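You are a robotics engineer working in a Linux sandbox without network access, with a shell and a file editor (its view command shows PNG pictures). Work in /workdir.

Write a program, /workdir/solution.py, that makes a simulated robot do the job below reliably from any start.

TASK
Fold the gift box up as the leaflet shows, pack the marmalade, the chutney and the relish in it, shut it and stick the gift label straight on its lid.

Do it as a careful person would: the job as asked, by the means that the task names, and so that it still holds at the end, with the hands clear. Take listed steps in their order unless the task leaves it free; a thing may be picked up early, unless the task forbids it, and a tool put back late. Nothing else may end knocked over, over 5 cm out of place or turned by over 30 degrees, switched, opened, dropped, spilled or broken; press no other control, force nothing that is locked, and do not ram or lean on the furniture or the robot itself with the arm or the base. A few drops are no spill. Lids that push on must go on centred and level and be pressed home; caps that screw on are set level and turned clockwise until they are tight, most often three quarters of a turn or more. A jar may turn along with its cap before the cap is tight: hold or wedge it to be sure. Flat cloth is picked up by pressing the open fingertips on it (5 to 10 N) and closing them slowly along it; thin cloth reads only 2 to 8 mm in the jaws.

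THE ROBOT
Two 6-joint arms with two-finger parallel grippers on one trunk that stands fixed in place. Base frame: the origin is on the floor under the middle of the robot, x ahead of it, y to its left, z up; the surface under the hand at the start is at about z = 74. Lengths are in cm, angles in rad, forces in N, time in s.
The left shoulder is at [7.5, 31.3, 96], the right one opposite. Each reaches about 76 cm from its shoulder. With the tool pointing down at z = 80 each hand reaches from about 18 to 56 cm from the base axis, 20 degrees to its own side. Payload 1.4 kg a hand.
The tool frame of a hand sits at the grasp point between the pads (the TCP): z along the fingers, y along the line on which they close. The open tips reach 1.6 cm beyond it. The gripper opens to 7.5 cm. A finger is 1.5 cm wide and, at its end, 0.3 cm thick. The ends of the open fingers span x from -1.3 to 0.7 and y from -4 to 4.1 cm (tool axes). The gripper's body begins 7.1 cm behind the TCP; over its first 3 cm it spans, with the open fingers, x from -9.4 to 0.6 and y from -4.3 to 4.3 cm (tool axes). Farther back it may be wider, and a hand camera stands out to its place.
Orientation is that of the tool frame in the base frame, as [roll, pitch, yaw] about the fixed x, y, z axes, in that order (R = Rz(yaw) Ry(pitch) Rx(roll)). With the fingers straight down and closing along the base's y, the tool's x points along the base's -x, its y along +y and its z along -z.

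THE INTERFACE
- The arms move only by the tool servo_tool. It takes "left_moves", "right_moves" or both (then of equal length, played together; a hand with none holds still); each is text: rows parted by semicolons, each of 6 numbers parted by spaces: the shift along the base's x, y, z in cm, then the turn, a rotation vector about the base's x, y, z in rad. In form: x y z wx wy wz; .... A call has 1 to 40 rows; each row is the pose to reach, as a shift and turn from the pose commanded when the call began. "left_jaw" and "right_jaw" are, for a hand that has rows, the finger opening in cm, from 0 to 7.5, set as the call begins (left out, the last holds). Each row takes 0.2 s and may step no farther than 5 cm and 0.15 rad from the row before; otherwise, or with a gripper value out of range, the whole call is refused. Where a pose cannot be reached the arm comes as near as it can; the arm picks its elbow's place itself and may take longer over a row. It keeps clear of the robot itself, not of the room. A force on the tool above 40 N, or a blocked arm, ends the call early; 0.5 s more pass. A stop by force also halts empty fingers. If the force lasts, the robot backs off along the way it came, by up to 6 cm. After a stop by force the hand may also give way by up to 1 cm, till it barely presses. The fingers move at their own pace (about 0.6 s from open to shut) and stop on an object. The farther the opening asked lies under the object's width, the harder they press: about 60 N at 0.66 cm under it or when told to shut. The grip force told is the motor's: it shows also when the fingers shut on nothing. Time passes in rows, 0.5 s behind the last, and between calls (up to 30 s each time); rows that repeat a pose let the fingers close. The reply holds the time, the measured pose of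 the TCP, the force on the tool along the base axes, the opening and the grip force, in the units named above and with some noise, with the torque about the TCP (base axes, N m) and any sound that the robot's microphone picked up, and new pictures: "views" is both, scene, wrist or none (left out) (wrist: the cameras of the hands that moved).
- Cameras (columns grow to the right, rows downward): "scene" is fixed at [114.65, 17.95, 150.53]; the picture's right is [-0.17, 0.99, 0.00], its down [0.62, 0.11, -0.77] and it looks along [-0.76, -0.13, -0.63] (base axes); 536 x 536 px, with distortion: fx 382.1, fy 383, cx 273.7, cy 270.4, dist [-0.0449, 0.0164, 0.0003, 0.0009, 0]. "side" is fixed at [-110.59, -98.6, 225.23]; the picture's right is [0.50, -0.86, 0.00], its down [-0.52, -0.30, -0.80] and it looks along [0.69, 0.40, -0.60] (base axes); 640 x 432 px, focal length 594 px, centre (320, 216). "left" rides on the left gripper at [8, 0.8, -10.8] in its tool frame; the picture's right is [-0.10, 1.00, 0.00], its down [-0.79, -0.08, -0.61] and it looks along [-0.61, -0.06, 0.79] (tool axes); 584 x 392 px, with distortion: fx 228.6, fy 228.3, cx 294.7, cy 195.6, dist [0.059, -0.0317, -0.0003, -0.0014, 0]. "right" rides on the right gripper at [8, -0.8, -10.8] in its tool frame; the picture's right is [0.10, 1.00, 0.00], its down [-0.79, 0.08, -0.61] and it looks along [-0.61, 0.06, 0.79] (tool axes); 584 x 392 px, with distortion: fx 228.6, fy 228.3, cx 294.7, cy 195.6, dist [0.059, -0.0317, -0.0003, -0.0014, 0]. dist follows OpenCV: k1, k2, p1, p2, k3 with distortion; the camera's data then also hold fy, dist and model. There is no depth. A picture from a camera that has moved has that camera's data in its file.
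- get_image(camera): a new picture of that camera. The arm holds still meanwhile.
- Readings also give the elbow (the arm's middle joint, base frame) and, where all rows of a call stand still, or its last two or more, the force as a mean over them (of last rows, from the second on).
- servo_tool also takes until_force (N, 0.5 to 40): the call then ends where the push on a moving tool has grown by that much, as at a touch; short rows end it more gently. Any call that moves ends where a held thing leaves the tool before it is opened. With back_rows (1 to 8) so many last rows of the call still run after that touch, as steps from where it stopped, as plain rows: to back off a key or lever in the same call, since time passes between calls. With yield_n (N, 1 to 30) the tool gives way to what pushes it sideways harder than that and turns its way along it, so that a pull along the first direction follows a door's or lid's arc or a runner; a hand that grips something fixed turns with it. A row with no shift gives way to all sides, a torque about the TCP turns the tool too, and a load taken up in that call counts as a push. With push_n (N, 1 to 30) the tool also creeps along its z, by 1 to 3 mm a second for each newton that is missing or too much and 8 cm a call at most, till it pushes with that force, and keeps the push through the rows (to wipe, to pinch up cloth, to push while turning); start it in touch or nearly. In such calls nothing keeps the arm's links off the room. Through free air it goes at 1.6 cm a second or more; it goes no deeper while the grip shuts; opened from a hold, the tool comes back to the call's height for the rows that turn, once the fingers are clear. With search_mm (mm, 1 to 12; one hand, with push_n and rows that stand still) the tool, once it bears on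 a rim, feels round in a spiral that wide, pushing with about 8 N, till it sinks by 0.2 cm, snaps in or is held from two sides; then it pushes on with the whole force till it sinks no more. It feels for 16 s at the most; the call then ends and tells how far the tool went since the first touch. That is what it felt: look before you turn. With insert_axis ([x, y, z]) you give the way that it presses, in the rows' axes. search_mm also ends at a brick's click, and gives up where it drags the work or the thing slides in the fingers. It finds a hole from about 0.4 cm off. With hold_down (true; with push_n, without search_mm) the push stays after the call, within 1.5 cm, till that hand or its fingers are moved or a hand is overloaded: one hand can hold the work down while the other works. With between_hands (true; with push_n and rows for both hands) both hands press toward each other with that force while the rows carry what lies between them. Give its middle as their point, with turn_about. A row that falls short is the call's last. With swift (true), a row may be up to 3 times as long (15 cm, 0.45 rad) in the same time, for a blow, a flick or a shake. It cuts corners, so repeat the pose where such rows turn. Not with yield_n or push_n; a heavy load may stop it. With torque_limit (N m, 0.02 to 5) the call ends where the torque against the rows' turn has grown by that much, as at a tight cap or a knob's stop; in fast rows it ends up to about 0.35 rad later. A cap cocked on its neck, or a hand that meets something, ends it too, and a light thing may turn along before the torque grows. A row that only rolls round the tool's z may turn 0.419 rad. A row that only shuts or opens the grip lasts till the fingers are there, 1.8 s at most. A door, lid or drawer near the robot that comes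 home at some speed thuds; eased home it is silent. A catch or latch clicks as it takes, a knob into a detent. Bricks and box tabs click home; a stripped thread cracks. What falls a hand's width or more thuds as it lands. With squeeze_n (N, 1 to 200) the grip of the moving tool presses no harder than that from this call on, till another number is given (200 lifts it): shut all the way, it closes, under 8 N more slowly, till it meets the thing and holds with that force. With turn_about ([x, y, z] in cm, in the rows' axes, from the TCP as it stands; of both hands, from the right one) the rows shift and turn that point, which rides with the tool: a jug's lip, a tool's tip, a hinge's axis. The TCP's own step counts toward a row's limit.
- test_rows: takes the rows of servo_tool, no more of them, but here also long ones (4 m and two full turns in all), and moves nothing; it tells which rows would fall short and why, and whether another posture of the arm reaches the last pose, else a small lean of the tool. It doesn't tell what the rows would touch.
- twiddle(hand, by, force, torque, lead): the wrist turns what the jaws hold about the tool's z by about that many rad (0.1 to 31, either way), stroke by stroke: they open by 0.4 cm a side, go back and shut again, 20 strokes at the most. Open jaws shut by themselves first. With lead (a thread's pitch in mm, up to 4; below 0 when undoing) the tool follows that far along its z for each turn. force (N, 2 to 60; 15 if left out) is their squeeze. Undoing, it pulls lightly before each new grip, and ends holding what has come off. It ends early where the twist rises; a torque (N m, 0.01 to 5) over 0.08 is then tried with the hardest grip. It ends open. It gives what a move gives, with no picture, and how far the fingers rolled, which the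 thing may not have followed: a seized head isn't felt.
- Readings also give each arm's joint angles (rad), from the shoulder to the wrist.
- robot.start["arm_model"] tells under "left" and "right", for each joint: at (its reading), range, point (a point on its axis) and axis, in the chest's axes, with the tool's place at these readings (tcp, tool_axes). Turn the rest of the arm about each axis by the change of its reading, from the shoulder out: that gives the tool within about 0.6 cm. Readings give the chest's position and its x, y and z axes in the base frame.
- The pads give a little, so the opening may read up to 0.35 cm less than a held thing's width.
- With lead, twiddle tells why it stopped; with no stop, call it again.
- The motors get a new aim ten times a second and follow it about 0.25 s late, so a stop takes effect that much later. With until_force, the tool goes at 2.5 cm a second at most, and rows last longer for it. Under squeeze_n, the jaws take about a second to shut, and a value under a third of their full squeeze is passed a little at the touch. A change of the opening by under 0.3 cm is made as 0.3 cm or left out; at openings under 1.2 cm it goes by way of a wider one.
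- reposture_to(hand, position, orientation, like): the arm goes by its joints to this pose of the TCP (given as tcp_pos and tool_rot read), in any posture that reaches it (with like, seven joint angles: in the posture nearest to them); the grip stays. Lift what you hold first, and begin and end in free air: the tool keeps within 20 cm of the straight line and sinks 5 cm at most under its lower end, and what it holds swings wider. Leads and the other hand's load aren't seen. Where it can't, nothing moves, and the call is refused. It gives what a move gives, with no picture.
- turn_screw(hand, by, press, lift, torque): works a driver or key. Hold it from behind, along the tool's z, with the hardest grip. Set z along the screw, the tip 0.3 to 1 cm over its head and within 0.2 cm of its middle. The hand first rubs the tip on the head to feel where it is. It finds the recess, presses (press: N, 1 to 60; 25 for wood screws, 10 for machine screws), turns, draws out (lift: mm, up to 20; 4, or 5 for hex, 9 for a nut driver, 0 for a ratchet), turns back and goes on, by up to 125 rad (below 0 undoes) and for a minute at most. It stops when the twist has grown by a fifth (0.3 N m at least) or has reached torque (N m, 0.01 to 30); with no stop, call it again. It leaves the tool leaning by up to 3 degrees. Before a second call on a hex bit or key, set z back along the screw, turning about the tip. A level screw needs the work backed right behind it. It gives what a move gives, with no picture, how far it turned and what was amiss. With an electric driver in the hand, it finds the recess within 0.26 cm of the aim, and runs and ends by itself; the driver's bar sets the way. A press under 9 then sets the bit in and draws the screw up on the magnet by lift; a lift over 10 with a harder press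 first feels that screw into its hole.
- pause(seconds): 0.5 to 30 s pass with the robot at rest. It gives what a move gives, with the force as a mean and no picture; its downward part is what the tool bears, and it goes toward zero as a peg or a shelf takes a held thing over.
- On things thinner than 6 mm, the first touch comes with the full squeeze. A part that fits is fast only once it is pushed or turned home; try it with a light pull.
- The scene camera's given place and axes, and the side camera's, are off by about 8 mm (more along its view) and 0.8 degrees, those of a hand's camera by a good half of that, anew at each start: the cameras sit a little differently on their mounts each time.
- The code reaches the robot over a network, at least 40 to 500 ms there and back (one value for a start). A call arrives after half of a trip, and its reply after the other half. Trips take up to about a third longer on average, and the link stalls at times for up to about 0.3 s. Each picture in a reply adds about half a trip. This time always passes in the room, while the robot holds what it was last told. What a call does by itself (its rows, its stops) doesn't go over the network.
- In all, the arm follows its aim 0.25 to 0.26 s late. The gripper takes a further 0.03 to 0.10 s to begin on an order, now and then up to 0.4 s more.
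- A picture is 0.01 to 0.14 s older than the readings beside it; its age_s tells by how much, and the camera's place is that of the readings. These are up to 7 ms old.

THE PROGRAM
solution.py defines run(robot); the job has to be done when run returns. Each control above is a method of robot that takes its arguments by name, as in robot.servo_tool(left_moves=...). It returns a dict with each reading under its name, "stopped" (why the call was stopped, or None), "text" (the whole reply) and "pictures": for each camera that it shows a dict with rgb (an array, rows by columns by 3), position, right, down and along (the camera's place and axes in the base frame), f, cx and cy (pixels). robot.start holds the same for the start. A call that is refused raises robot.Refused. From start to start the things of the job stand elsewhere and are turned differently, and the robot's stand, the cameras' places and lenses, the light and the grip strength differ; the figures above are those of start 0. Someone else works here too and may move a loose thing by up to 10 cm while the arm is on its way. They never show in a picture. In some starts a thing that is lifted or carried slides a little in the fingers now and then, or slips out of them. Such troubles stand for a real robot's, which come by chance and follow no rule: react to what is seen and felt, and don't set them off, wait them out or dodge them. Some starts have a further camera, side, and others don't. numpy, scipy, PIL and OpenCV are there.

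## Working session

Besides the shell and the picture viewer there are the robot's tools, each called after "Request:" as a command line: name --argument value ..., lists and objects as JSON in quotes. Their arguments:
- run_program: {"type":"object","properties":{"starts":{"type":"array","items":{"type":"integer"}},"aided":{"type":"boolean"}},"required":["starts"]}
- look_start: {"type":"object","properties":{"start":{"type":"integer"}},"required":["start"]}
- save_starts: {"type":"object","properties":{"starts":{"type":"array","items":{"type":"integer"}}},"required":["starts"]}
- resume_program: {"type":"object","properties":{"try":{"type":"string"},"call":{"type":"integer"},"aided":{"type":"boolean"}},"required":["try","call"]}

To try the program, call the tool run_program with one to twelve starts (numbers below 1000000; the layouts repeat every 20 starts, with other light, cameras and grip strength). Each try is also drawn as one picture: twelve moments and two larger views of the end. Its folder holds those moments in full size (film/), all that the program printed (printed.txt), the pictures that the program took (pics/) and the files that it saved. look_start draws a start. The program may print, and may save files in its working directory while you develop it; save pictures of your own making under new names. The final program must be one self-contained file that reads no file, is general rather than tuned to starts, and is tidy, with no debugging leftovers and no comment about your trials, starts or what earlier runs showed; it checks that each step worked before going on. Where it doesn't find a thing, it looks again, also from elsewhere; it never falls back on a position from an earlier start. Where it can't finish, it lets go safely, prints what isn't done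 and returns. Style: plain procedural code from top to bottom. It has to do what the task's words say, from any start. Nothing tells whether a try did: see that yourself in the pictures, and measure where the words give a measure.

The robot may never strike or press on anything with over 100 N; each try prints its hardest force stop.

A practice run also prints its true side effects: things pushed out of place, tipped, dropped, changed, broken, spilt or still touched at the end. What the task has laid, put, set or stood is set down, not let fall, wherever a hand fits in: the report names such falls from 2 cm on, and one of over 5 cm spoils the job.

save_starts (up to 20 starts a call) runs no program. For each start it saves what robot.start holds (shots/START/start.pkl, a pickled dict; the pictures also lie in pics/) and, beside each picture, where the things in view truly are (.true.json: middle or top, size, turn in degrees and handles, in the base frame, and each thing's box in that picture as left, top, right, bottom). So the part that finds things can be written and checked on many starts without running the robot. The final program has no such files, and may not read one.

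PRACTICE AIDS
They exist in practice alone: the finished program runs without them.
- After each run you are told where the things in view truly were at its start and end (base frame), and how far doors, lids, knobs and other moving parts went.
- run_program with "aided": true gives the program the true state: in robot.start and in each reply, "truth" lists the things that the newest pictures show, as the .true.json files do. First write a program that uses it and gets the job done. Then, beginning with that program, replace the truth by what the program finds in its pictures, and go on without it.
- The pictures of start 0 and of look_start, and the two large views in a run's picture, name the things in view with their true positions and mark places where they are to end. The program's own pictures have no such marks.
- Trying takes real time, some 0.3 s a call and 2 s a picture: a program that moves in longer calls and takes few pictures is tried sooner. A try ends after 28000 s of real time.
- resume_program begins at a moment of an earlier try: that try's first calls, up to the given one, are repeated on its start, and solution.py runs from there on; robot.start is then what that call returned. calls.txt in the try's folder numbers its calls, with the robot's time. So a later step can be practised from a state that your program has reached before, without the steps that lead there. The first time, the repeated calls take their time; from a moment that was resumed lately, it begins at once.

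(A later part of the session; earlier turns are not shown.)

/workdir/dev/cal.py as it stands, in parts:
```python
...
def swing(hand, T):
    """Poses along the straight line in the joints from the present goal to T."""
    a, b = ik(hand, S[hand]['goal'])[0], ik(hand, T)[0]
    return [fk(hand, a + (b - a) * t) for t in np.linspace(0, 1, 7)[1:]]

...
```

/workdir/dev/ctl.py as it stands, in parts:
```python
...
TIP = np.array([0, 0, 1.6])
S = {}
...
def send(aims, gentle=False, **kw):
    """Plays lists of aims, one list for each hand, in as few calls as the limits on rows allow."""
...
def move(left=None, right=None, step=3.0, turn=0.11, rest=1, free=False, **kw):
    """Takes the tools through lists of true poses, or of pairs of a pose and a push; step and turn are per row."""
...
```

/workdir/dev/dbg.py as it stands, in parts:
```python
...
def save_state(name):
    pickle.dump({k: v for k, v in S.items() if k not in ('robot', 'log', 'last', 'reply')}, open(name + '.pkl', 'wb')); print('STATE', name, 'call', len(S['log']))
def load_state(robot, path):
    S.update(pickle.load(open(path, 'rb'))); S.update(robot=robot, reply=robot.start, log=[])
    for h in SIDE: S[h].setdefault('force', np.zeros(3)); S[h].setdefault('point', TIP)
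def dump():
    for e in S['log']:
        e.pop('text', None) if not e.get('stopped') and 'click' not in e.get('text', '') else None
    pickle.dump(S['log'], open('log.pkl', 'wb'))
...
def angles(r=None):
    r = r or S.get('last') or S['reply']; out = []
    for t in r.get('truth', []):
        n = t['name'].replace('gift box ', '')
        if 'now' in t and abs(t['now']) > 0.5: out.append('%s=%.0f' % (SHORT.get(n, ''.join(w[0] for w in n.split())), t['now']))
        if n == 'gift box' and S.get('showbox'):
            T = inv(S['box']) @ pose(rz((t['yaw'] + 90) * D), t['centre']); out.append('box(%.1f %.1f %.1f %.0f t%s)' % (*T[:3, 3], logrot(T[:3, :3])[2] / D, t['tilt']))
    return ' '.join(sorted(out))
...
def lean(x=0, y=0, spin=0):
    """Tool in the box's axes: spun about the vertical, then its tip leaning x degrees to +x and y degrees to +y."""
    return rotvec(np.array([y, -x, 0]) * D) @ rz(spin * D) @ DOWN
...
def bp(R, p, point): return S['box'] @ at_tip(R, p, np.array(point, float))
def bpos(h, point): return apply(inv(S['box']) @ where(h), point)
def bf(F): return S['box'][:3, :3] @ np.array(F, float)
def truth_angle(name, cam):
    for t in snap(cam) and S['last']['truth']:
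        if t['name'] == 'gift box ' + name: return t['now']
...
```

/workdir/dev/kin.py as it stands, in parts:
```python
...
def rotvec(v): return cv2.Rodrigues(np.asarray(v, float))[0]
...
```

```bash
cd /workdir/dev && cat ctl.py cal.py dbg.py tools.py e8.py
```

```text
TABLE = 74.0
AXES = {h: [(0, 0, -s), (0, 1, 0), (0, 1, 0), (0, 1, 0), (0, 0, s), (-s, 0, 0)] for h, s in SIDE.items()}
MASSES = [(1, 1.24, [0, 0, 13.2]), (2, 0.85, [12.2, 0, 5.4]), (3, 0.46, [5.8, 0, 3]), (4, 0.35, [3.5, 0, 0]), (5, 0.75, [9, 0, 0])]
FLEX = np.array([0, 0.09, 0.06, 0.45, 0.3, 0]) * D
DRAG = np.array([0.35, 1.15, 1.05, 0.85, 0.95, 0.87]) * D
STIFF = np.array([80., 80, 80, 10, 10, 10]) * 100
TIP = np.array([0, 0, 1.6])
S = {}

class Trouble(Exception): pass

def other(hand): return 'left' if hand == 'right' else 'right'

def gravity(hand, q):
    L = links(hand, q); t = np.zeros(6)
    for k, m, c in MASSES:
        P = apply(L[k], c)
        for j in range(1, k + 1):
            w, d = L[j][:3, :3] @ AXES[hand][j], P - L[j][:3, 3]
            t[j] += 0.0981 * m * (d[0] * w[1] - d[1] * w[0])
    return t

def bend(hand, q): return S[hand]['offset'] + S[hand]['flex'] * gravity(hand, q)
def motor_angles(hand): return joints(S['reply'], hand)
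def where(hand):
    q = motor_angles(hand)
    return fk(hand, q + bend(hand, q))
def tip(hand): return apply(where(hand), TIP)
def at_tip(R, p, point=TIP): return pose(R, np.asarray(p, float) - R @ point)

def drag(hand, q):
    d = S[hand]['drag'].copy()
    d[1] *= 0.28 + 0.1 * abs(gravity(hand, q)[1])
    return d

def begin(robot):
    S.update(robot=robot, reply=robot.start, log=[])
    for h in SIDE:
        q = motor_angles(h)
        S[h] = dict(offset=np.zeros(6), flex=FLEX.copy(), mount=inv(read_pose(robot.start, h)) @ cam_pose(robot.start['pictures'][h]),
                    drag=DRAG.copy(), bias=np.zeros(6), way=np.zeros(6), want=q, aim=read_pose(robot.start, h), jaw=7.5, force=np.zeros(3), point=TIP)
        S[h]['goal'] = where(h)

def record(r, **kw):
    e = {k: v for k, v in r.items() if k != 'pictures'}
    e['pictures'] = {c: dict(p) for c, p in r.get('pictures', {}).items()}
    e['args'] = kw; e['arm'] = {h: {k: np.copy(v) for k, v in S[h].items()} for h in SIDE}; e['box'] = S.get('box')
    S['log'].append(e)

def anchor(hand, T=None):
    """Gives the arm an absolute aim, so that later rows start from a known pose."""
    A = S[hand]
    q = motor_angles(hand)
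    if T is not None:
        q = ik(hand, T)[0]; q = q - bend(hand, q)
    T = fk(hand, q)
    r = S['robot'].reposture_to(hand=hand, position=T[:3, 3].tolist(), orientation=Rot.from_matrix(T[:3, :3]).as_euler('xyz').tolist(), like=np.insert(q, 2, 0).tolist())
    S['reply'] = r
    A.update(aim=T, want=q, way=np.zeros(6), goal=fk(hand, q + bend(hand, q)))
    record(r, anchor=hand)

def between(A, B, t):
    return at_tip(rotvec(t * logrot(B[:3, :3] @ A[:3, :3].T)) @ A[:3, :3], (1 - t) * apply(A, TIP) + t * apply(B, TIP))

def apart(A, B): return np.linalg.norm(apply(A, TIP) - apply(B, TIP)), np.linalg.norm(logrot(B[:3, :3] @ A[:3, :3].T))

def aim_for(hand, T, force):
    """The pose to command so that the tool truly comes to T against the joints' friction and pushes with force."""
    A = S[hand]
    q, margin = ik(hand, T)
    if margin < 0: raise Trouble('out of reach %s %s %s' % (hand, T[:3, 3], q))
    q = q - bend(hand, q)
    J = jac(hand, q)
    q = q + (J[:3].T @ force + J[3:].T @ np.cross(T[:3, :3] @ A['point'], force)) / STIFF
    A['way'] = np.clip(A['way'] + (q - A['want']) / (0.15 * D), -1, 1)
    A['want'], A['goal'], A['force'] = q, T, force
    return fk(hand, np.clip(q + A['way'] * drag(hand, q) + A['bias'], Q_LO + 0.005, Q_HI - 0.005))

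def send(aims, gentle=False, **kw):
    """Plays lists of aims, one list for each hand, in as few calls as the limits on rows allow."""
    rows = {h: [] for h in aims}
    for i in range(len(next(iter(aims.values())))):
        last = {h: rows[h][-1] if rows[h] else S[h]['aim'] for h in aims}
        n = max(int(max(d / 4.6, a / 0.145)) + 1 for d, a in (apart(last[h], aims[h][i]) for h in aims))
        if gentle: n = max(n, *(int(np.abs(ik(h, last[h])[0] - ik(h, aims[h][i])[0])[:3].max() / (0.25 * D)) + 1 for h in aims))
        for h in aims: rows[h] += [between(last[h], aims[h][i], (k + 1) / n) for k in range(n)]
    n = len(next(iter(rows.values())))
    views = kw.pop('views', 'none')
    for i in range(0, n, 40):
        args = dict(kw, views=views if i + 40 >= n else 'none')
        for h in rows:
            C = S[h]['aim']
            args[h + '_moves'] = '; '.join(' '.join('%.5f' % v for v in np.r_[T[:3, 3] - C[:3, 3], logrot(T[:3, :3] @ C[:3, :3].T)]) for T in rows[h][i:i + 40])
            S[h]['aim'] = rows[h][i:i + 40][-1]
        r = S['reply'] = S['robot'].servo_tool(**args)
        record(r, **args)
        short = [h for h in rows if any(k.startswith(h + ' hand out of reach') for k in r)]
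        if r['stopped'] or short:
            print('STOP', r['stopped'], [l for l in r['text'].split('\n') if 'reach' in l])
            raise Trouble('stopped')
    return r

def move(left=None, right=None, step=3.0, turn=0.11, rest=1, free=False, **kw):
    """Takes the tools through lists of true poses, or of pairs of a pose and a push; step and turn are per row."""
    ways = {h: [w if isinstance(w, tuple) else (w, np.zeros(3)) for w in (way if isinstance(way, list) else [way])] for h, way in (('left', left), ('right', right)) if way is not None}
    aims = {h: [] for h in ways}
    before = {h: S[h]['want'] for h in ways}
    for h in ways: S[h]['want'] = motor_angles(h)
    for i in range(max(len(w) for w in ways.values())):
        legs = {h: (S[h]['goal'], S[h]['force'], *w[min(i, len(w) - 1)]) for h, w in ways.items()}
        n = max(int(max(apart(A, B)[0] / step, apart(A, B)[1] / turn, np.linalg.norm(G - F) / 3) - 1e-6) + 1 for A, F, B, G in legs.values())
        for h, (A, F, B, G) in legs.items():
            aims[h] += [aim_for(h, between(A, B, t), F + t * (G - F)) for t in np.arange(1, n + 1) / n]
    for h in ways:
        aims[h] += aims[h][-1:] * rest
        S[h]['jaw'] = kw.get(h + '_jaw', S[h]['jaw'])
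    r = send(aims, **kw)
    if free:
        for h in ways: learn(h, before[h])
    return r

def learn(hand, before):
    """Adapts the friction model to where a move through free air has ended."""
    A = S[hand]
    miss = np.clip(A['want'] - motor_angles(hand), -0.8 * D, 0.8 * D)
    sure = (np.abs(A['way']) == 1) & (A['way'] * (A['want'] - before) > 2 * D)
    A['drag'] += 0.2 * sure * miss * A['way']
    A['bias'] += 0.2 * sure * miss

def lag(hand): return tip(hand) - apply(S[hand]['goal'], TIP)

def tool(yaw=0, pitch=0, roll=0):
    """Tool that leans so that its tip points 'pitch' degrees ahead along the heading 'yaw', rolled about its own axis."""
    return rz(yaw * D) @ ry(-pitch * D) @ DOWN @ rz(roll * D)

def snap(camera):
    r = S['robot'].get_image(camera=camera)
    record(r, cam=camera); S['last'] = r
    return r['pictures'][camera]

def camera(hand): return where(hand) @ S[hand]['mount']
def view_pose(hand, eye, target, roll):
    """Tool pose whose camera, at eye, sees target above the fingers, with the last joint near roll."""
    d = unit(np.asarray(target, float) - eye)
    m = unit([-0.36, 0, 0.93])
    Rt = np.array([np.cross([0, 1, 0], m), [0, 1, 0], m]).T
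    best = (0.5, None)
    for a in np.arange(-180, 180, 12) * D:
        x = unit(np.cross(np.cross(d, [np.cos(a), np.sin(a), 0]), d))
        R = np.array([x, np.cross(d, x), d]).T @ Rt.T
        T = pose(R, eye - R @ [8, 0, -10.8])
        q, margin = ik(hand, T)
        if margin > 0.12 and abs(q[5] - roll) < best[0]: best = (abs(q[5] - roll), T)
    return best[1]

def pose_weight(p, C, edges):
    X, uv, n = edges[:3]
    def miss(C): return ((project(p, C, X) - uv) * n).sum(1)
    J = np.array([(miss(nudge(C, e * 1e-4)) - miss(C)) / 1e-4 for e in np.eye(6)]).T
    cov = np.linalg.inv(J.T @ J + 1e-6 * np.eye(6)) * 0.6 ** 2 + np.diag([0.04 ** 2] * 3 + [0.0015 ** 2] * 3)
    return np.linalg.cholesky(np.linalg.inv(cov)).T

def sight_blank(p, C, guess, spread=8):
    """The camera's pose in the frame of the flat blank, which lies near guess."""
    yaw = logrot(guess[:3, :3])[2] / D
    B, area = coarse_blank([(p, C)], yaw + np.arange(-12, 13, 2), guess[0, 3] + np.array([-spread, spread]), guess[1, 3] + np.array([-spread, spread]))
    fit = fit_camera(p, inv(B) @ C)
    if fit is None or len(fit[2]) < 70 or np.percentile(np.abs(fit[2]), 80) > 0.7: return None
    return fit[0], pose_weight(p, *fit[:2])

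def solve_arms(sights, guess):
    """Joint offsets, camera mounts and the blank's pose from the hand cameras' sights of the blank."""
    hands = list(SIDE)
    loads = [gravity(h, q) for h, q, C, W in sights]
    def unpack(x):
        return guess @ pose(rz(x[2]), [x[0], x[1], 0]), {h: (x[3 + 13 * i:9 + 13 * i], nudge(S[h]['mount0'], x[9 + 13 * i:15 + 13 * i]), FLEX * (1 + x[15 + 13 * i])) for i, h in enumerate(hands)}
    def miss(x):
        B, arms = unpack(x)
        out = []
        for (h, q, C, W), load in zip(sights, loads):
            offset, mount, flex = arms[h]
            d = inv(B @ C) @ fk(h, q + offset + flex * load) @ mount
            out.append(W @ np.r_[d[:3, 3], logrot(d[:3, :3])])
        return np.r_[np.concatenate(out), x[3:] / np.tile(np.r_[[1.5 * D] * 3, [3 * D] * 3, .3, .3, .6, [0.35 * D] * 3, 0.4], 2)]
    sol = least_squares(miss, np.zeros(29), loss='soft_l1')
    B, arms = unpack(sol.x)
    for h in hands:
        S[h]['offset'], S[h]['mount'], S[h]['flex'] = arms[h]
        S[h]['goal'] = fk(h, S[h]['want'] + bend(h, S[h]['want']))
    print('calibration', np.sqrt(np.mean(sol.fun ** 2)), len(sights), B[:2, 3], logrot(B[:3, :3])[2] / D, sol.x[3:9] / D, sol.x[9:12], sol.x[16:22] / D, sol.x[22:25], sol.x[[15, 28]])
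    return B

def swing(hand, T):
    """Poses along the straight line in the joints from the present goal to T."""
    a, b = ik(hand, S[hand]['goal'])[0], ik(hand, T)[0]
    return [fk(hand, a + (b - a) * t) for t in np.linspace(0, 1, 7)[1:]]

def parked(hand): return pose(tool(0), [30, 36 * SIDE[hand], 98])

def calibrate():
    p = S['robot'].start['pictures']['scene']
    B, area = coarse_blank([(p, cam_pose(p))])
    sights = []
    for h in SIDE:
        S[h]['mount0'] = S[h]['mount']
        anchor(h, pose(tool(0), S[h]['goal'][:3, 3] + [0, 0, 1]))
    move(left=swing('left', parked('left')), right=swing('right', parked('right')), free=True, left_jaw=0, right_jaw=0)
    target = apply(B, [4, 0, 0])
    for h in SIDE:
        s = SIDE[h]
        for dx, dy, z, roll in [(0, 22, 100, -1.2), (-6, 12, 108, -0.6), (6, 8, 102, 0.3), (-8, 16, 98, 0.6), (-4, 4, 104, 1.5), (4, 18, 104, 1.2), (8, 24, 96, -1.6)]:
            for more in (0, 4, 8, 12):
                eye = np.array([max(target[0] + dx - more / 2, 24), target[1] + s * (dy + more), z])
                T = view_pose(h, eye, target, roll)
                if T is not None: break
            if T is None: continue
            p = move(**{h: swing(h, T)}, free=True, views='wrist')['pictures'][h]
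            got = sight_blank(p, camera(h), B)
            if got: sights.append((h, motor_angles(h), *got))
        move(**{h: swing(h, parked(h))}, free=True)
    S['box'] = solve_arms(sights, B)
import pickle, os
def save_state(name):
    pickle.dump({k: v for k, v in S.items() if k not in ('robot', 'log', 'last', 'reply')}, open(name + '.pkl', 'wb')); print('STATE', name, 'call', len(S['log']))
def load_state(robot, path):
    S.update(pickle.load(open(path, 'rb'))); S.update(robot=robot, reply=robot.start, log=[])
    for h in SIDE: S[h].setdefault('force', np.zeros(3)); S[h].setdefault('point', TIP)
def dump():
    for e in S['log']:
        e.pop('text', None) if not e.get('stopped') and 'click' not in e.get('text', '') else None
    pickle.dump(S['log'], open('log.pkl', 'wb'))
SHORT = {'front wall': 'F', 'back wall': 'B', 'lid': 'lid', 'tuck flap': 'tuck'}
def angles(r=None):
    r = r or S.get('last') or S['reply']; out = []
    for t in r.get('truth', []):
        n = t['name'].replace('gift box ', '')
        if 'now' in t and abs(t['now']) > 0.5: out.append('%s=%.0f' % (SHORT.get(n, ''.join(w[0] for w in n.split())), t['now']))
        if n == 'gift box' and S.get('showbox'):
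            T = inv(S['box']) @ pose(rz((t['yaw'] + 90) * D), t['centre']); out.append('box(%.1f %.1f %.1f %.0f t%s)' % (*T[:3, 3], logrot(T[:3, :3])[2] / D, t['tilt']))
    return ' '.join(sorted(out))
def tell(tag, *hands, cam='scene'):
    if cam: snap(cam)
    Bi = inv(S['box'])
    print(tag, *['%s %s lag %s' % (h[0], apply(Bi, tip(h)), Bi[:3, :3] @ lag(h)) for h in hands], angles() if cam else '', *[l for l in S['reply']['text'].split('\n') if 'sound' in l or 'heard' in l])
def bt(R, p): return S['box'] @ at_tip(R, p)
def lean(x=0, y=0, spin=0):
    """Tool in the box's axes: spun about the vertical, then its tip leaning x degrees to +x and y degrees to +y."""
    return rotvec(np.array([y, -x, 0]) * D) @ rz(spin * D) @ DOWN
def btip(h): return apply(inv(S['box']), tip(h))
def bp(R, p, point): return S['box'] @ at_tip(R, p, np.array(point, float))
def bpos(h, point): return apply(inv(S['box']) @ where(h), point)
def bf(F): return S['box'][:3, :3] @ np.array(F, float)
def truth_angle(name, cam):
    for t in snap(cam) and S['last']['truth']:
        if t['name'] == 'gift box ' + name: return t['now']
def press(h, R, p, N=12):
    move(**{h: bt(R, [p[0], p[1], 1.5])}, step=1.5)
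    move(**{h: [bt(R, [p[0], p[1], 0.5]), (bt(R, [p[0], p[1], 0.45]), bf([0, 0, -N]))]}, step=0.4)
def wf(h): return S['box'][:3, :3].T @ np.array(S['reply'][h + '_wrist_force'])
def effort(h):
    """Force at the tip (box axes) from the springs of J4, J5 (torques in N cm) without friction removed."""
    q = motor_angles(h); c = ik(h, S[h]['aim'])[0]
    return (c - q) / D
def trial(h, R, edge, inward, F, jaw, part, H=2.0, step=.3, gap=.6):
    edge, u = np.r_[edge, 0.], np.r_[inward, 0.]; up = np.array([0, 0, 1.])
    s = np.sign((R @ [0, 1, 0]) @ u)
    pt = np.array([0, s * .3, 1.6]) if jaw == 0 else np.array([0, -s * jaw / 2, 1.6])
    S[h]['point'] = pt
    p = edge - gap * u
    move(**{h: swing(h, bp(R, p + 2.5 * up, pt)), h + '_jaw': jaw})
    move(**{h: [bp(R, p + 1.2 * up, pt), bp(R, p + .3 * up, pt), (bp(R, p + .3 * up, pt), bf([0, 0, -2]))]}, step=.4)
    z = bpos(h, pt)[2]; o = []
    for f, N, dz in ((F, 1.5, 0), (F, 0, 0), (F, 0, .4), (F, 0, H / 2), (F, 0, H)):
        move(**{h: (bp(R, edge + (z + dz) * up + u * dz * dz / 16, pt), bf(f * u - N * up))}, step=step); o += [(bpos(h, pt) - edge) @ u, bpos(h, pt)[2] - z]
    snap('scene'); a = angles()
    move(**{h: bp(R, edge - 1.2 * u + 2.5 * up, pt)}, step=1)
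    return 'z %.2f %s %s' % (z, ' '.join('%.2f' % v for v in o).replace('0.', '.'), a)
def holder(h, poses, jaw, spots):
    o = other(h); W = np.concatenate([spheres(o, ik(o, T)[0], jaw) for T in poses]); best = (-99,)
    for p in spots:
        for lx in range(-30, 31, 10):
            for ly in range(-30, 31, 10):
                for sp in range(-180, 180, 30):
                    R = lean(lx, ly, sp); q, m = ik(h, bt(R, [*p, .4]))
                    if m < .1: continue
                    b = spheres(h, q, 0)
                    g = min(ball_gaps(b, W).min() - 2, block_gaps(b, PLATFORM).min(), (b[18:22, 2] - b[18:22, 3]).min() - 75.5)
                    sc = min(g, 1) - .02 * np.hypot(lx, ly) - .05 * np.hypot(*(np.array(p) - spots[0]))
                    if sc > best[0]: best = (sc, R, p, (lx, ly, sp, g))
    print('holder', best[2:]); return best[1:3]
import json, glob, pickle, sys
import numpy as np, cv2
from PIL import Image
sys.path.insert(0,'/workdir/dev')
from kin import *
from mont import mont
def truth(i):
    T={}
    for f in glob.glob(f'/workdir/shots/{i}/pics/*.true.json'):
        for t in json.load(open(f))['things']: T[t['name']]=t
    return T
def box_truth(T):
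    if isinstance(T,list): T={t['name']:t for t in T}
    b=T['gift box']; return pose(rz((b['yaw']+90)*D),[b['centre'][0],b['centre'][1],74.0])
def start(i): return pickle.load(open(f'/workdir/shots/{i}/start.pkl','rb'))
def log(run): return pickle.load(open(glob.glob(f'/workdir/runs/{run}*/log.pkl')[0],'rb'))
def rectify(p,C,z=0.3,s=24,xr=(-15,32),yr=(-26,26)):
    xs=np.arange(xr[1],xr[0],-1/s); ys=np.arange(yr[1],yr[0],-1/s)
    X,Y=np.meshgrid(xs,ys,indexing='ij')
    uv=project(p,C,np.c_[X.ravel(),Y.ravel(),np.full(X.size,z)]).astype(np.float32).reshape(X.shape+(2,))
    return cv2.remap(p['rgb'],uv[...,0]-.5,uv[...,1]-.5,cv2.INTER_CUBIC)
exec(open('/workdir/dev/vis.py').read())
def scene_cam(i):
    s=start(i);p=s['pictures']['scene'];B=box_truth(truth(i))
    B0,sc=coarse_blank([(p,cam_pose(p))])
    C,E,res=fit_camera(p,inv(B0)@cam_pose(p),(6,4,3,2))
    return s,p,B@C
def wire(im,p,C,pts,k=1,col=(0,255,0),closed=True):
    pts=np.array(pts,float)
    if closed: pts=np.r_[pts,pts[:1]]
    P=np.concatenate([np.linspace(a,b,8) for a,b in zip(pts,pts[1:])])
    uv=project(p,C,P)*k-.5
    cv2.polylines(im,[np.round(uv*16).astype(np.int32)],False,col,1,cv2.LINE_AA,4)
def cuboid(im,p,C,lo,hi,T=np.eye(4),k=1,col=(0,255,0)):
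    for z in (lo[2],hi[2]): wire(im,p,C,apply(T,[[lo[0],lo[1],z],[hi[0],lo[1],z],[hi[0],hi[1],z],[lo[0],hi[1],z]]),k,col)
    for x in (lo[0],hi[0]):
        for y in (lo[1],hi[1]): wire(im,p,C,apply(T,[[x,y,lo[2]],[x,y,hi[2]]]),k,col,False)
def big(p,k): return cv2.resize(p['rgb'],None,fx=k,fy=k,interpolation=cv2.INTER_CUBIC)
def tri(obs):
    A=np.zeros((3,3));b=np.zeros(3)
    for p,C,uv in obs:
        d=unit(rays(p,C,np.array(uv,float))[0]);P=np.eye(3)-np.outer(d,d);A+=P;b+=P@C[:3,3]
    return np.linalg.solve(A,b)
exec(open('/workdir/dev/ctl.py').read())
def ltip(e,h,point=TIP):
    A=e['arm'][h]; q=joints(e,h); return apply(inv(e['box'])@fk(h,q+A['offset']+A['flex']*gravity(h,q)),point)
def lwhere(e,h):
    A=e['arm'][h]; q=joints(e,h); return fk(h,q+A['offset']+A['flex']*gravity(h,q))
exec(open('/workdir/dev/col.py').read())
def pinch_scoop(h, edge, inward, spin, tilt=1.0, N=14, sq=7, up_to=35):
    edge, u = np.r_[edge, 0.], np.r_[inward, 0.]; up = np.array([0, 0, 1.])
    R0 = lean(*(tilt * u[:2]), spin); s = np.sign((R0 @ [0, 1, 0]) @ u)
    S[h]['point'] = TIP
    c = edge + (3.75 - .35) * u
    move(**{h: swing(h, bt(R0, c + 3 * up)), h + '_jaw': 7.5}, squeeze_n=200)
    move(**{h: [bt(R0, c + 1.2 * up), bt(R0, c + .35 * up), (bt(R0, c + .25 * up), bf([0, 0, -N]))]}, step=.4)
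    def tips(): g = S['reply'][h + '_finger_gap']; return 'gap %.2f out %s in %s' % (g, bpos(h, [0, -s * g / 2, 1.6]) - edge, bpos(h, [0, s * g / 2, 1.6]) - edge)
    print('land', tips())
    send({h: [S[h]['aim']] * 6}, squeeze_n=sq, **{h + '_jaw': 5.8}); print('shut', tips(), S['reply'][h + '_finger_force'])
    g = S['reply'][h + '_finger_gap']; pt = S[h]['point'] = np.array([0, s * g / 2, 1.6]); piv = bpos(h, pt); piv[2] = min(piv[2], .3)
    for th in (3, 8, 15, 25, up_to):
        move(**{h: (bp(lean(*((tilt - th) * u[:2]), spin), piv, pt), bf([0, 0, -N]))}, turn=.03); snap('scene'); print(th, tips(), angles())
    send({h: [S[h]['aim']] * 3}, **{h + '_jaw': 7.5}); snap('scene'); print('open', angles())
    move(**{h: bp(lean(*((tilt - th) * u[:2]), spin), piv + 3 * up - 1.5 * u, pt)}, step=1); S[h]['point'] = TIP
    move(**{h: bt(R0, c + 9 * up - 1.5 * u)}); tell('away')

def run(robot):
    begin(robot)
    try:
        calibrate(); save_state('cal'); S['showbox'] = 1
        pinch_scoop('right', [-12.1, -3], [1, 0], 90)
        save_state('s1')
    finally:
        dump()
```

View /workdir/start0/pics/000_scene.png

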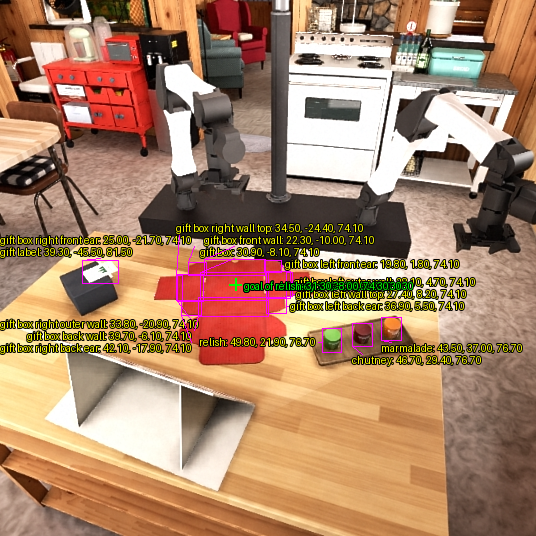

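View /workdir/v/layouts.png

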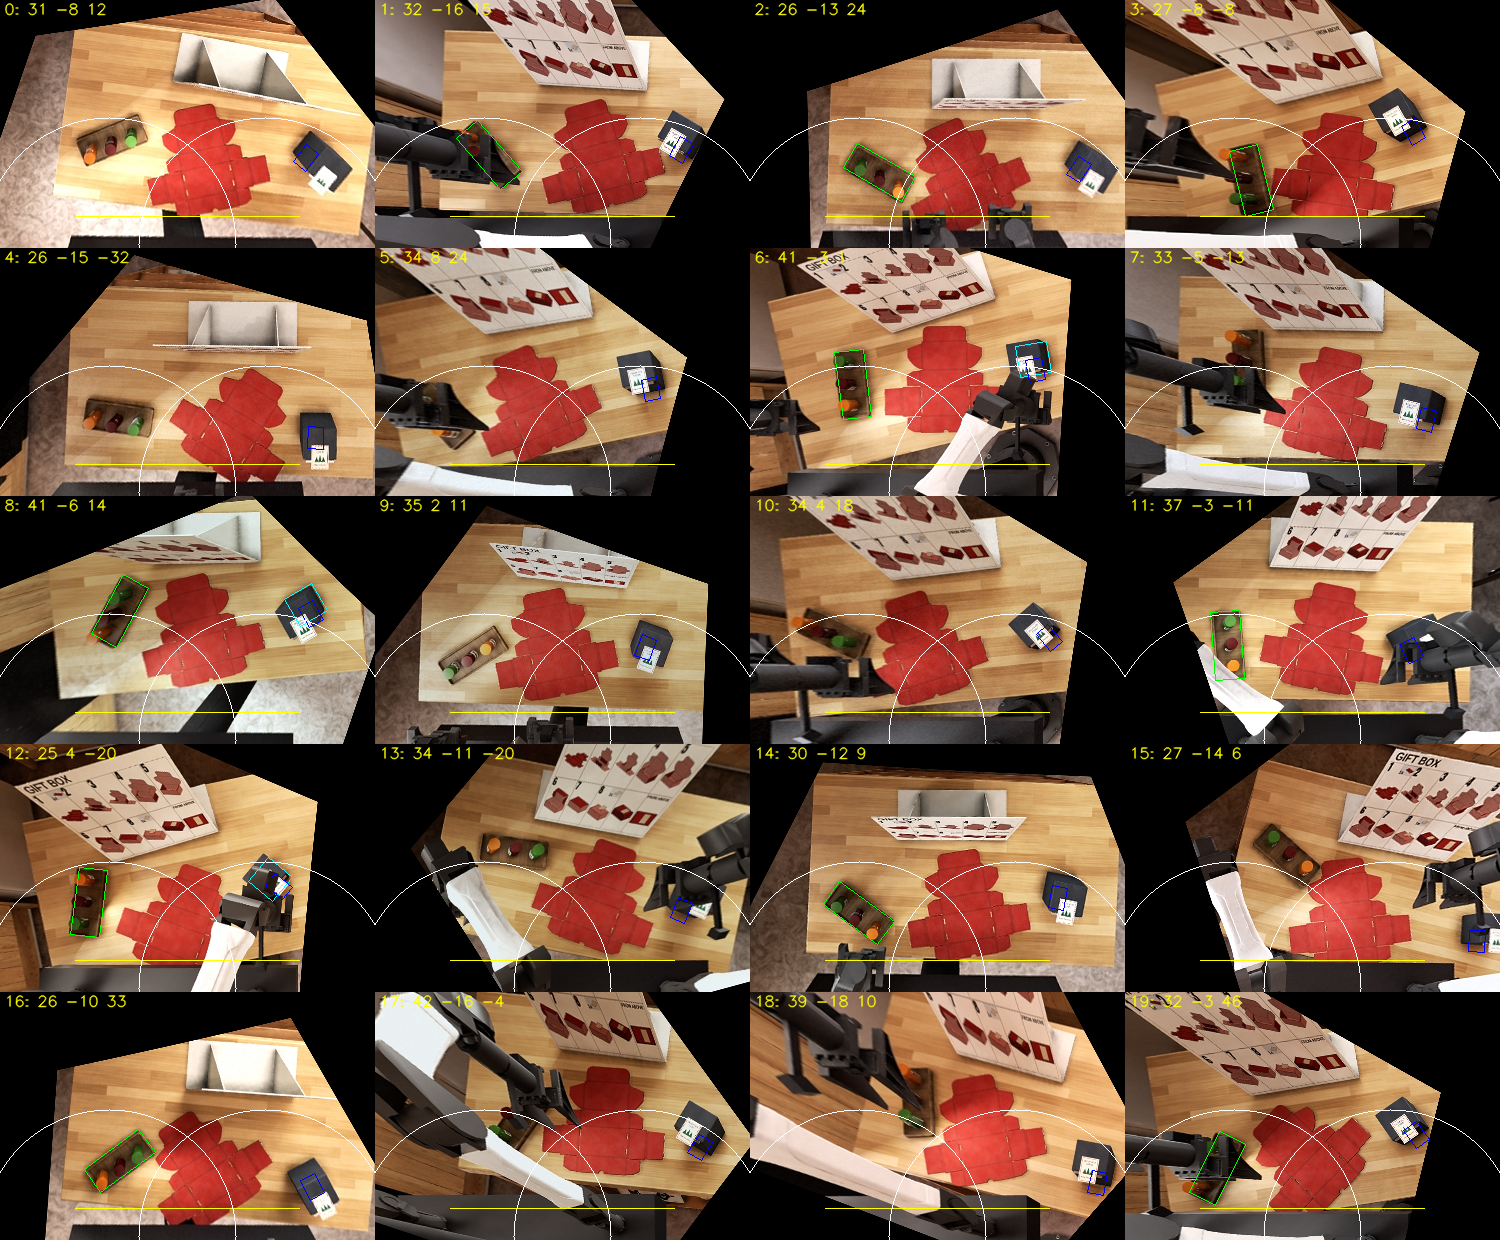

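```bash
cd /workdir && ls v runs && cat geom_dump.py | head -30; cat dev/mont.py; cat shots/9/pics/*scene.true.json | head -c 5000
```

```text
runs:
002_start0
003_start0
003_start11
004_start7
005_start7
006_start6
007_start6
008_start6
009_start6
010_start6
011_start6
012_start6
013_start6
014_start6
015_start6
016_start6
017_start6
018_start6
019_start6
020_start6
021_start6
022_start6
023_start6
024_start6
025_start6
026_start6
027_start9

v:
a.png
b.png
layouts.png
scenes0.png
scenes1.png
sph.png
import json,glob,pickle
import numpy as np
acc={}
for i in range(20):
    T={}
    for f in glob.glob(f'shots/{i}/pics/*.true.json'):
        for t in json.load(open(f))['things']: T[t['name']]=t
    b=T['gift box']; c=np.array(b['centre']); 
    a=np.radians(b['yaw']+90)
    ex=np.array([np.cos(a),np.sin(a),0]); ey=np.cross([0,0,1],ex); R=np.array([ex,ey,[0,0,1]])
    for n,t in T.items():
        for k in ['centre','pivot','top']:
            if k in t and n.startswith('gift box'): acc.setdefault((n,k),[]).append(R@(np.array(t[k])-c))
        if 'handles' in t: acc.setdefault((n,'handle'),[]).append(R@(np.array(t['handles'][0])-c))
    for n in ['label feeder','jar tray','gift box lid','gift box tuck flap','gift box left lid wing','gift box left inner wall']:
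        if n in T and (n,) not in acc or (n in T and n in ('label feeder','jar tray')): print(i,T[n]); acc[(n,)]=[[0,0,0]]
for k,v in sorted(acc.items()): 
    if len(k)>1: print(k,len(v),np.round(np.mean(v,0),2),np.round(np.std(v,0),2))
import sys
from PIL import Image, ImageDraw
def mont(files, out, cols=3, scale=1.0, crop=None):
    ims=[Image.open(f).convert('RGB') if isinstance(f,str) else Image.fromarray(f) for f in files]
    if crop: ims=[i.crop(crop) for i in ims]
    ims=[i.resize((int(i.size[0]*scale),int(i.size[1]*scale)),Image.LANCZOS) for i in ims]
    w=max(i.size[0] for i in ims);h=max(i.size[1] for i in ims)
    W=Image.new('RGB',(w*min(cols,len(ims)),h*((len(ims)+cols-1)//cols)))
    for k,i in enumerate(ims):
        W.paste(i,((k%cols)*w,(k//cols)*h))
        t=files[k].split('/')[-1] if isinstance(files[k],str) else str(k)
        d=ImageDraw.Draw(W); d.rectangle([(k%cols)*w,(k//cols)*h,(k%cols)*w+7*len(t),(k//cols)*h+12],fill='black'); d.text(((k%cols)*w+2,(k//cols)*h),t,fill='yellow')
    W.save(out)
if __name__=='__main__':
    mont(sys.argv[3:],'v/a.png',int(sys.argv[1]),float(sys.argv[2]))
{"time_s": 0.0, "things": [{"name": "gift box", "centre": [35.3, 2.1, 74.1], "size": [19.6, 11.3, 0.3], "yaw": -79.0, "tilt": 0, "foot_top_z": [74.0, 74.3], "box": [216, 256, 317, 331]}, {"name": "marmalade", "centre": [43.5, 27.5, 76.7], "size": [4.4, 4.4, 4.2], "yaw": 24.0, "tilt": 0, "foot_top_z": [74.6, 78.8], "box": [376, 270, 399, 296]}, {"name": "gift box inside", "top": [35.7, 2.2, 74.3], "size": [15.2, 8.6], "yaw": -79.0}, {"name": "chutney", "centre": [39.0, 34.4, 76.7], "size": [4.4, 4.4, 4.2], "yaw": 33.0, "tilt": 0, "foot_top_z": [74.6, 78.8], "box": [394, 248, 417, 273]}, {"name": "relish", "centre": [34.5, 41.2, 76.7], "size": [4.4, 4.4, 4.2], "yaw":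 42.0, "tilt": 0, "foot_top_z": [74.6, 78.8], "box": [411, 226, 433, 250]}, {"name": "gift label", "centre": [41.8, -32.0, 81.5], "size": [6.0, 8.5, 0.0], "yaw": -110.0, "tilt": 0, "foot_top_z": [81.4, 81.6], "box": [88, 326, 128, 367]}, {"name": "gift box front wall", "centre": [26.6, 0.3, 74.1], "moves": "turns", "axis": [-0.2, 0.98, 0.0], "pivot": [29.8, 1.0, 74.1], "now": 0.0, "shut_open": [90.0, 0.0], "box": [204, 238, 289, 291]}, {"name": "gift box right front ear", "centre": [29.1, -11.4, 74.1], "handles": [[29.9, -13.3, 74.1]], "moves": "turns", "axis": [-0.98, -0.2, 0.0], "pivot": [28.4, -9.0, 74.1], "now": -0.0, "shut_open": [90.0, 0.0], "box": [187, 270, 216, 300]}, {"name": "gift box right outer wall", "centre": [37.9, -10.8, 74.1], "moves": "turns", "axis": [-0.98, -0.2, 0.0], "pivot": [37.3, -7.6, 74.1], "now": -0.0, "shut_open": [90.0, 0.0], "box": [188, 291, 239, 346]}, {"name": "gift box left front ear", "centre": [24.3, 12.1, 74.1], "handles": [[24.3, 14.1, 74.1]], "moves": "turns", "axis": [0.98, 0.2, 0.0], "pivot": [24.6, 9.6, 74.1], "now": -0.0, "shut_open": [90.0, 0.0], "box": [275, 234, 306, 255]}, {"name": "gift box right wall top", "centre": [38.6, -14.3, 74.1], "moves": "turns", "axis": [-0.98, -0.2, 0.0], "pivot": [38.5, -13.9, 74.1], "now": 0.0, "shut_open": [90.0, 0.0], "box": [187, 305, 211, 345]}, {"name": "gift box left inner wall", "centre": [31.3, 21.9, 74.1], "handles": [[30.8, 24.3, 74.1]], "moves": "turns", "axis": [0.98, 0.2, 0.0], "pivot": [31.9, 18.7, 74.1], "now": 0.0, "shut_open": [90.0, 0.0], "box": [317, 235, 363, 277]}, {"name": "gift box left outer wall", "centre": [32.7, 14.9, 74.1], "moves": "turns", "axis": [0.98, 0.2, 0.0], "pivot": [33.4, 11.7, 74.1], "now": -0.0, "shut_open": [90.0, 0.0], "box": [290, 244, 342, 291]}, {"name":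 "gift box back wall", "centre": [44.0, 3.8, 74.1], "moves": "turns", "axis": [0.2, -0.98, 0.0], "pivot": [40.8, 3.2, 74.1], "now": -0.0, "shut_open": [90.0, 0.0], "box": [241, 292, 332, 355]}, {"name": "gift box left wall top", "centre": [32.0, 18.4, 74.1], "moves": "turns", "axis": [0.98, 0.2, 0.0], "pivot": [32.1, 18.1, 74.1], "now": 0.0, "shut_open": [90.0, 0.0], "box": [314, 244, 343, 278]}, {"name": "gift box right inner wall", "centre": [39.3, -17.7, 74.1], "handles": [[39.8, -20.1, 74.1]], "moves": "turns", "axis": [-0.98, -0.2, 0.0], "pivot": [38.7, -14.6, 74.1], "now": 0.0, "shut_open": [90.0, 0.0], "box": [161, 306, 208, 359]}]}
```

```bash
cd /workdir && cat > dev/e9.py <<'EOF'
UP = np.array([0, 0, 1.])
def pinch_raise(h, hinge, inward, L, a0, spin, theta, N=14, sq=7, d=.45, phi=0, turn=.05, name=''):
    H, u = np.r_[hinge, 0.], np.r_[inward, 0.]
    def R(th): return rotvec(np.cross(UP, u) * (th - (1 if a0 < 3 else 0)) * D) @ rotvec(u * phi * D) @ lean(0, 0, spin)
    s = np.sign((R(0) @ [0, 1, 0]) @ u); cx = -.6 * np.sign(R(0)[2, 0]) * min(abs(phi) / 5, 1)
    g = min(7.5, L * np.cos(a0 * D) + d + .6 + (a0 > 3) * .4)
    pt = S[h]['point'] = np.array([cx, s * g / 2, 1.6]); P = H + (d + (g - L * np.cos(a0 * D) - d) / 2) * u
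    move(**{h: swing(h, bp(R(0), P + (3 + L * np.sin(a0 * D)) * UP, pt)), h + '_jaw': g}, squeeze_n=200)
    move(**{h: bp(R(0), P + 1.2 * UP, pt)}, step=1, rest=0)
    move(**{h: [bp(R(0), P + .35 * UP, pt), (bp(R(0), P + .25 * UP, pt), bf([0, 0, -N]))]}, step=.4)
    def tips(): g = S['reply'][h + '_finger_gap']; return 'gap %.2f in %s' % (g, bpos(h, [cx, s * g / 2, 1.6]) - H)
    o = 'land ' + tips()
    send({h: [S[h]['aim']] * 6}, squeeze_n=sq, **{h + '_jaw': max(0, L * np.cos(a0 * D) - 1.5) if a0 < 20 else 0}); o += ' | shut ' + tips()
    g = S['reply'][h + '_finger_gap']; pt = S[h]['point'] = np.array([cx, s * g / 2, 1.6]); piv = bpos(h, pt); piv[2] = min(piv[2], .3)
    move(**{h: (bp(R(theta), piv, pt), bf([0, 0, -N]))}, turn=turn); a = truth_angle(name, 'scene'); o += ' | top %s a=%s' % (tips(), a)
    g2 = min(7.5, g + 2); send({h: [S[h]['aim']] * 3}, **{h + '_jaw': g2}); S[h]['jaw'] = g2
    move(**{h: [bp(R(theta), piv + .6 * UP, pt), bp(R(theta / 2), piv + 8 * UP, pt), bp(R(0), piv + 9 * UP, pt)]}, step=1.5); S[h]['point'] = TIP
    a = truth_angle(name, 'scene'); print(o, '| rest', angles())
    return a

def run(robot):
    load_state(robot, '/workdir/runs/027_start9/cal.pkl'); S['showbox'] = 1
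    try:
        a = 0
        for th, sq in ((27, 7), (38, 12), (38, 12), (38, 12)):
            a = pinch_raise('right', [-5.65, -4], [1, 0], 6.47, a, 90, th, sq=sq, name='front wall')
        save_state('s1')
    finally:
        dump()
EOF
./mk dev/e9.py
```

```text
(no output)
```

Request:
resume_program --try "runs/027_start9" --call 19 --aided true

```text
start 9: the program ran to its end; ended at 153 s after 36 calls; force stops 0; side effects: none; picture: runs/028_start9/film.png
truly, at the start (base frame, cm): gift box middle [35.3, 2.1, 74.1], turned -79.0 degrees; marmalade middle [43.5, 27.5, 76.7], turned 24.0 degrees; gift box inside top [35.7, 2.2, 74.3], turned -79.0 degrees; chutney middle [39.0, 34.4, 76.7], turned 33.0 degrees; relish middle [34.5, 41.2, 76.7], turned 42.0 degrees; gift label middle [41.8, -32.0, 81.5], turned -110.0 degrees; gift box front wall middle [26.6, 0.3, 74.1], turned to 0.0 degrees (shut 90.0, open 0.0); gift box right front ear middle [29.1, -11.4, 74.1], turned to -0.0 degrees (shut 90.0, open 0.0); gift box right outer wall middle [37.9, -10.8, 74.1], turned to -0.0 degrees (shut 90.0, open 0.0); gift box left front ear middle [24.3, 12.1, 74.1], turned to -0.0 degrees (shut 90.0, open 0.0); gift box right wall top middle [38.6, -14.3, 74.1], turned to 0.0 degrees (shut 90.0, open 0.0); gift box left inner wall middle [31.3, 21.9, 74.1], turned to 0.0 degrees (shut 90.0, open 0.0); gift box left outer wall middle [32.7, 14.9, 74.1], turned to -0.0 degrees (shut 90.0, open 0.0); gift box back wall middle [44.0, 3.8, 74.1], turned to -0.0 degrees (shut 90.0, open 0.0); gift box left wall top middle [32.0, 18.4, 74.1], turned to 0.0 degrees (shut 90.0, open 0.0); gift box right inner wall middle [39.3, -17.7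, 74.1], turned to 0.0 degrees (shut 90.0, open 0.0)
truly, at the end (base frame, cm): gift box middle [34.8, 2.2, 74.2], turned -79.0 degrees; marmalade middle [43.5, 27.5, 76.7], turned 24.0 degrees; gift box inside top [35.2, 2.2, 74.3], turned -79.0 degrees; chutney middle [39.0, 34.4, 76.7], turned 33.0 degrees; relish middle [34.5, 41.2, 76.7], turned 42.0 degrees; gift label middle [41.8, -32.0, 81.5], turned -110.0 degrees; gift box front wall middle [26.1, 0.5, 74.2], turned to 0.0 degrees (shut 90.0, open 0.0); gift box right front ear middle [28.5, -11.3, 74.2], turned to 0.0 degrees (shut 90.0, open 0.0); gift box right outer wall middle [37.3, -10.7, 74.2], turned to 0.0 degrees (shut 90.0, open 0.0); gift box right wall top middle [38.0, -14.2, 74.2], turned to -0.0 degrees (shut 90.0, open 0.0); gift box left front ear middle [23.9, 12.3, 74.2], turned to 0.0 degrees (shut 90.0, open 0.0); gift box right inner wall middle [38.6, -17.7, 74.2], turned to -0.0 degrees (shut 90.0, open 0.0); gift box back wall middle [43.5, 3.9, 74.2], turned to 0.0 degrees (shut 90.0, open 0.0); gift box right back ear middle [45.7, -7.9, 74.2], turned to 0.0 degrees (shut 90.0, open 0.0); gift box left outer wall middle [32.3, 15.0, 74.2], turned to 0.0 degrees (shut 90.0, open 0.0); gift box left wall top middle [31.6, 18.5, 74.2], turned to 0.0 degrees (shut 90.0, open 0.0)
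truly, parts that move: gift box front wall turns from 90 (shut) to 0 (open) degrees: 0 at the start, 0 to 0.2 on the way, 0 at the end; gift box right front ear turns from 90 (shut) to 0 (open) degrees: -0 at the start, -0 to -0 on the way, 0 at the end; gift box right outer wall turns from 90 (shut) to 0 (open) degrees: -0 at the start, -0 to -0 on the way, 0 at the end; gift box left front ear turns from 90 (shut) to 0 (open) degrees: -0 at the start, -0 to -0 on the way, 0 at the end; gift box right wall top turns from 90 (shut) to 0 (open) degrees: 0 at the start, 0 to 0 on the way, -0 at the end; gift box left inner wall turns from 90 (shut) to 0 (open) degrees: 0 at the start, 0 to 0 on the way, 0 at the end; gift box left outer wall turns from 90 (shut) to 0 (open) degrees: -0 at the start, -0 to -0 on the way, 0 at the end; gift box back wall turns from 90 (shut) to 0 (open) degrees: -0 at the start, -0 to -0 on the way, 0 at the end
land gap 7.44 in [0.31 0.05 0.5 ] | shut gap 6.92 in [ 0.27 -0.    0.47] | top gap 4.88 in [0.3  0.07 0.51] a=0.0 | rest box(-0.1 0.8 0.2 1 t0)
land gap 7.48 in [0.41 0.03 0.49] | shut gap 7.08 in [0.31 0.06 0.51] | top gap 4.82 in [0.4  0.17 0.47] a=0.0 | rest box(-0.2 0.8 0.1 1 t0)
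land gap 7.50 in [0.41 0.02 0.5 ] | shut gap 7.14 in [ 0.19 -0.02  0.43] | top gap 5.16 in [0.3  0.1  0.45] a=0.0 | rest box(-0.4 0.9 0.1 1 t0)
land gap 7.42 in [0.38 0.03 0.5 ] | shut gap 6.02 in [-0.43  0.03  0.43] | top gap 4.92 in [-0.11  0.09  0.42] a=0.0 | rest box(-0.4 1.0 0.2 1 t0)
STATE s1 call 36
```

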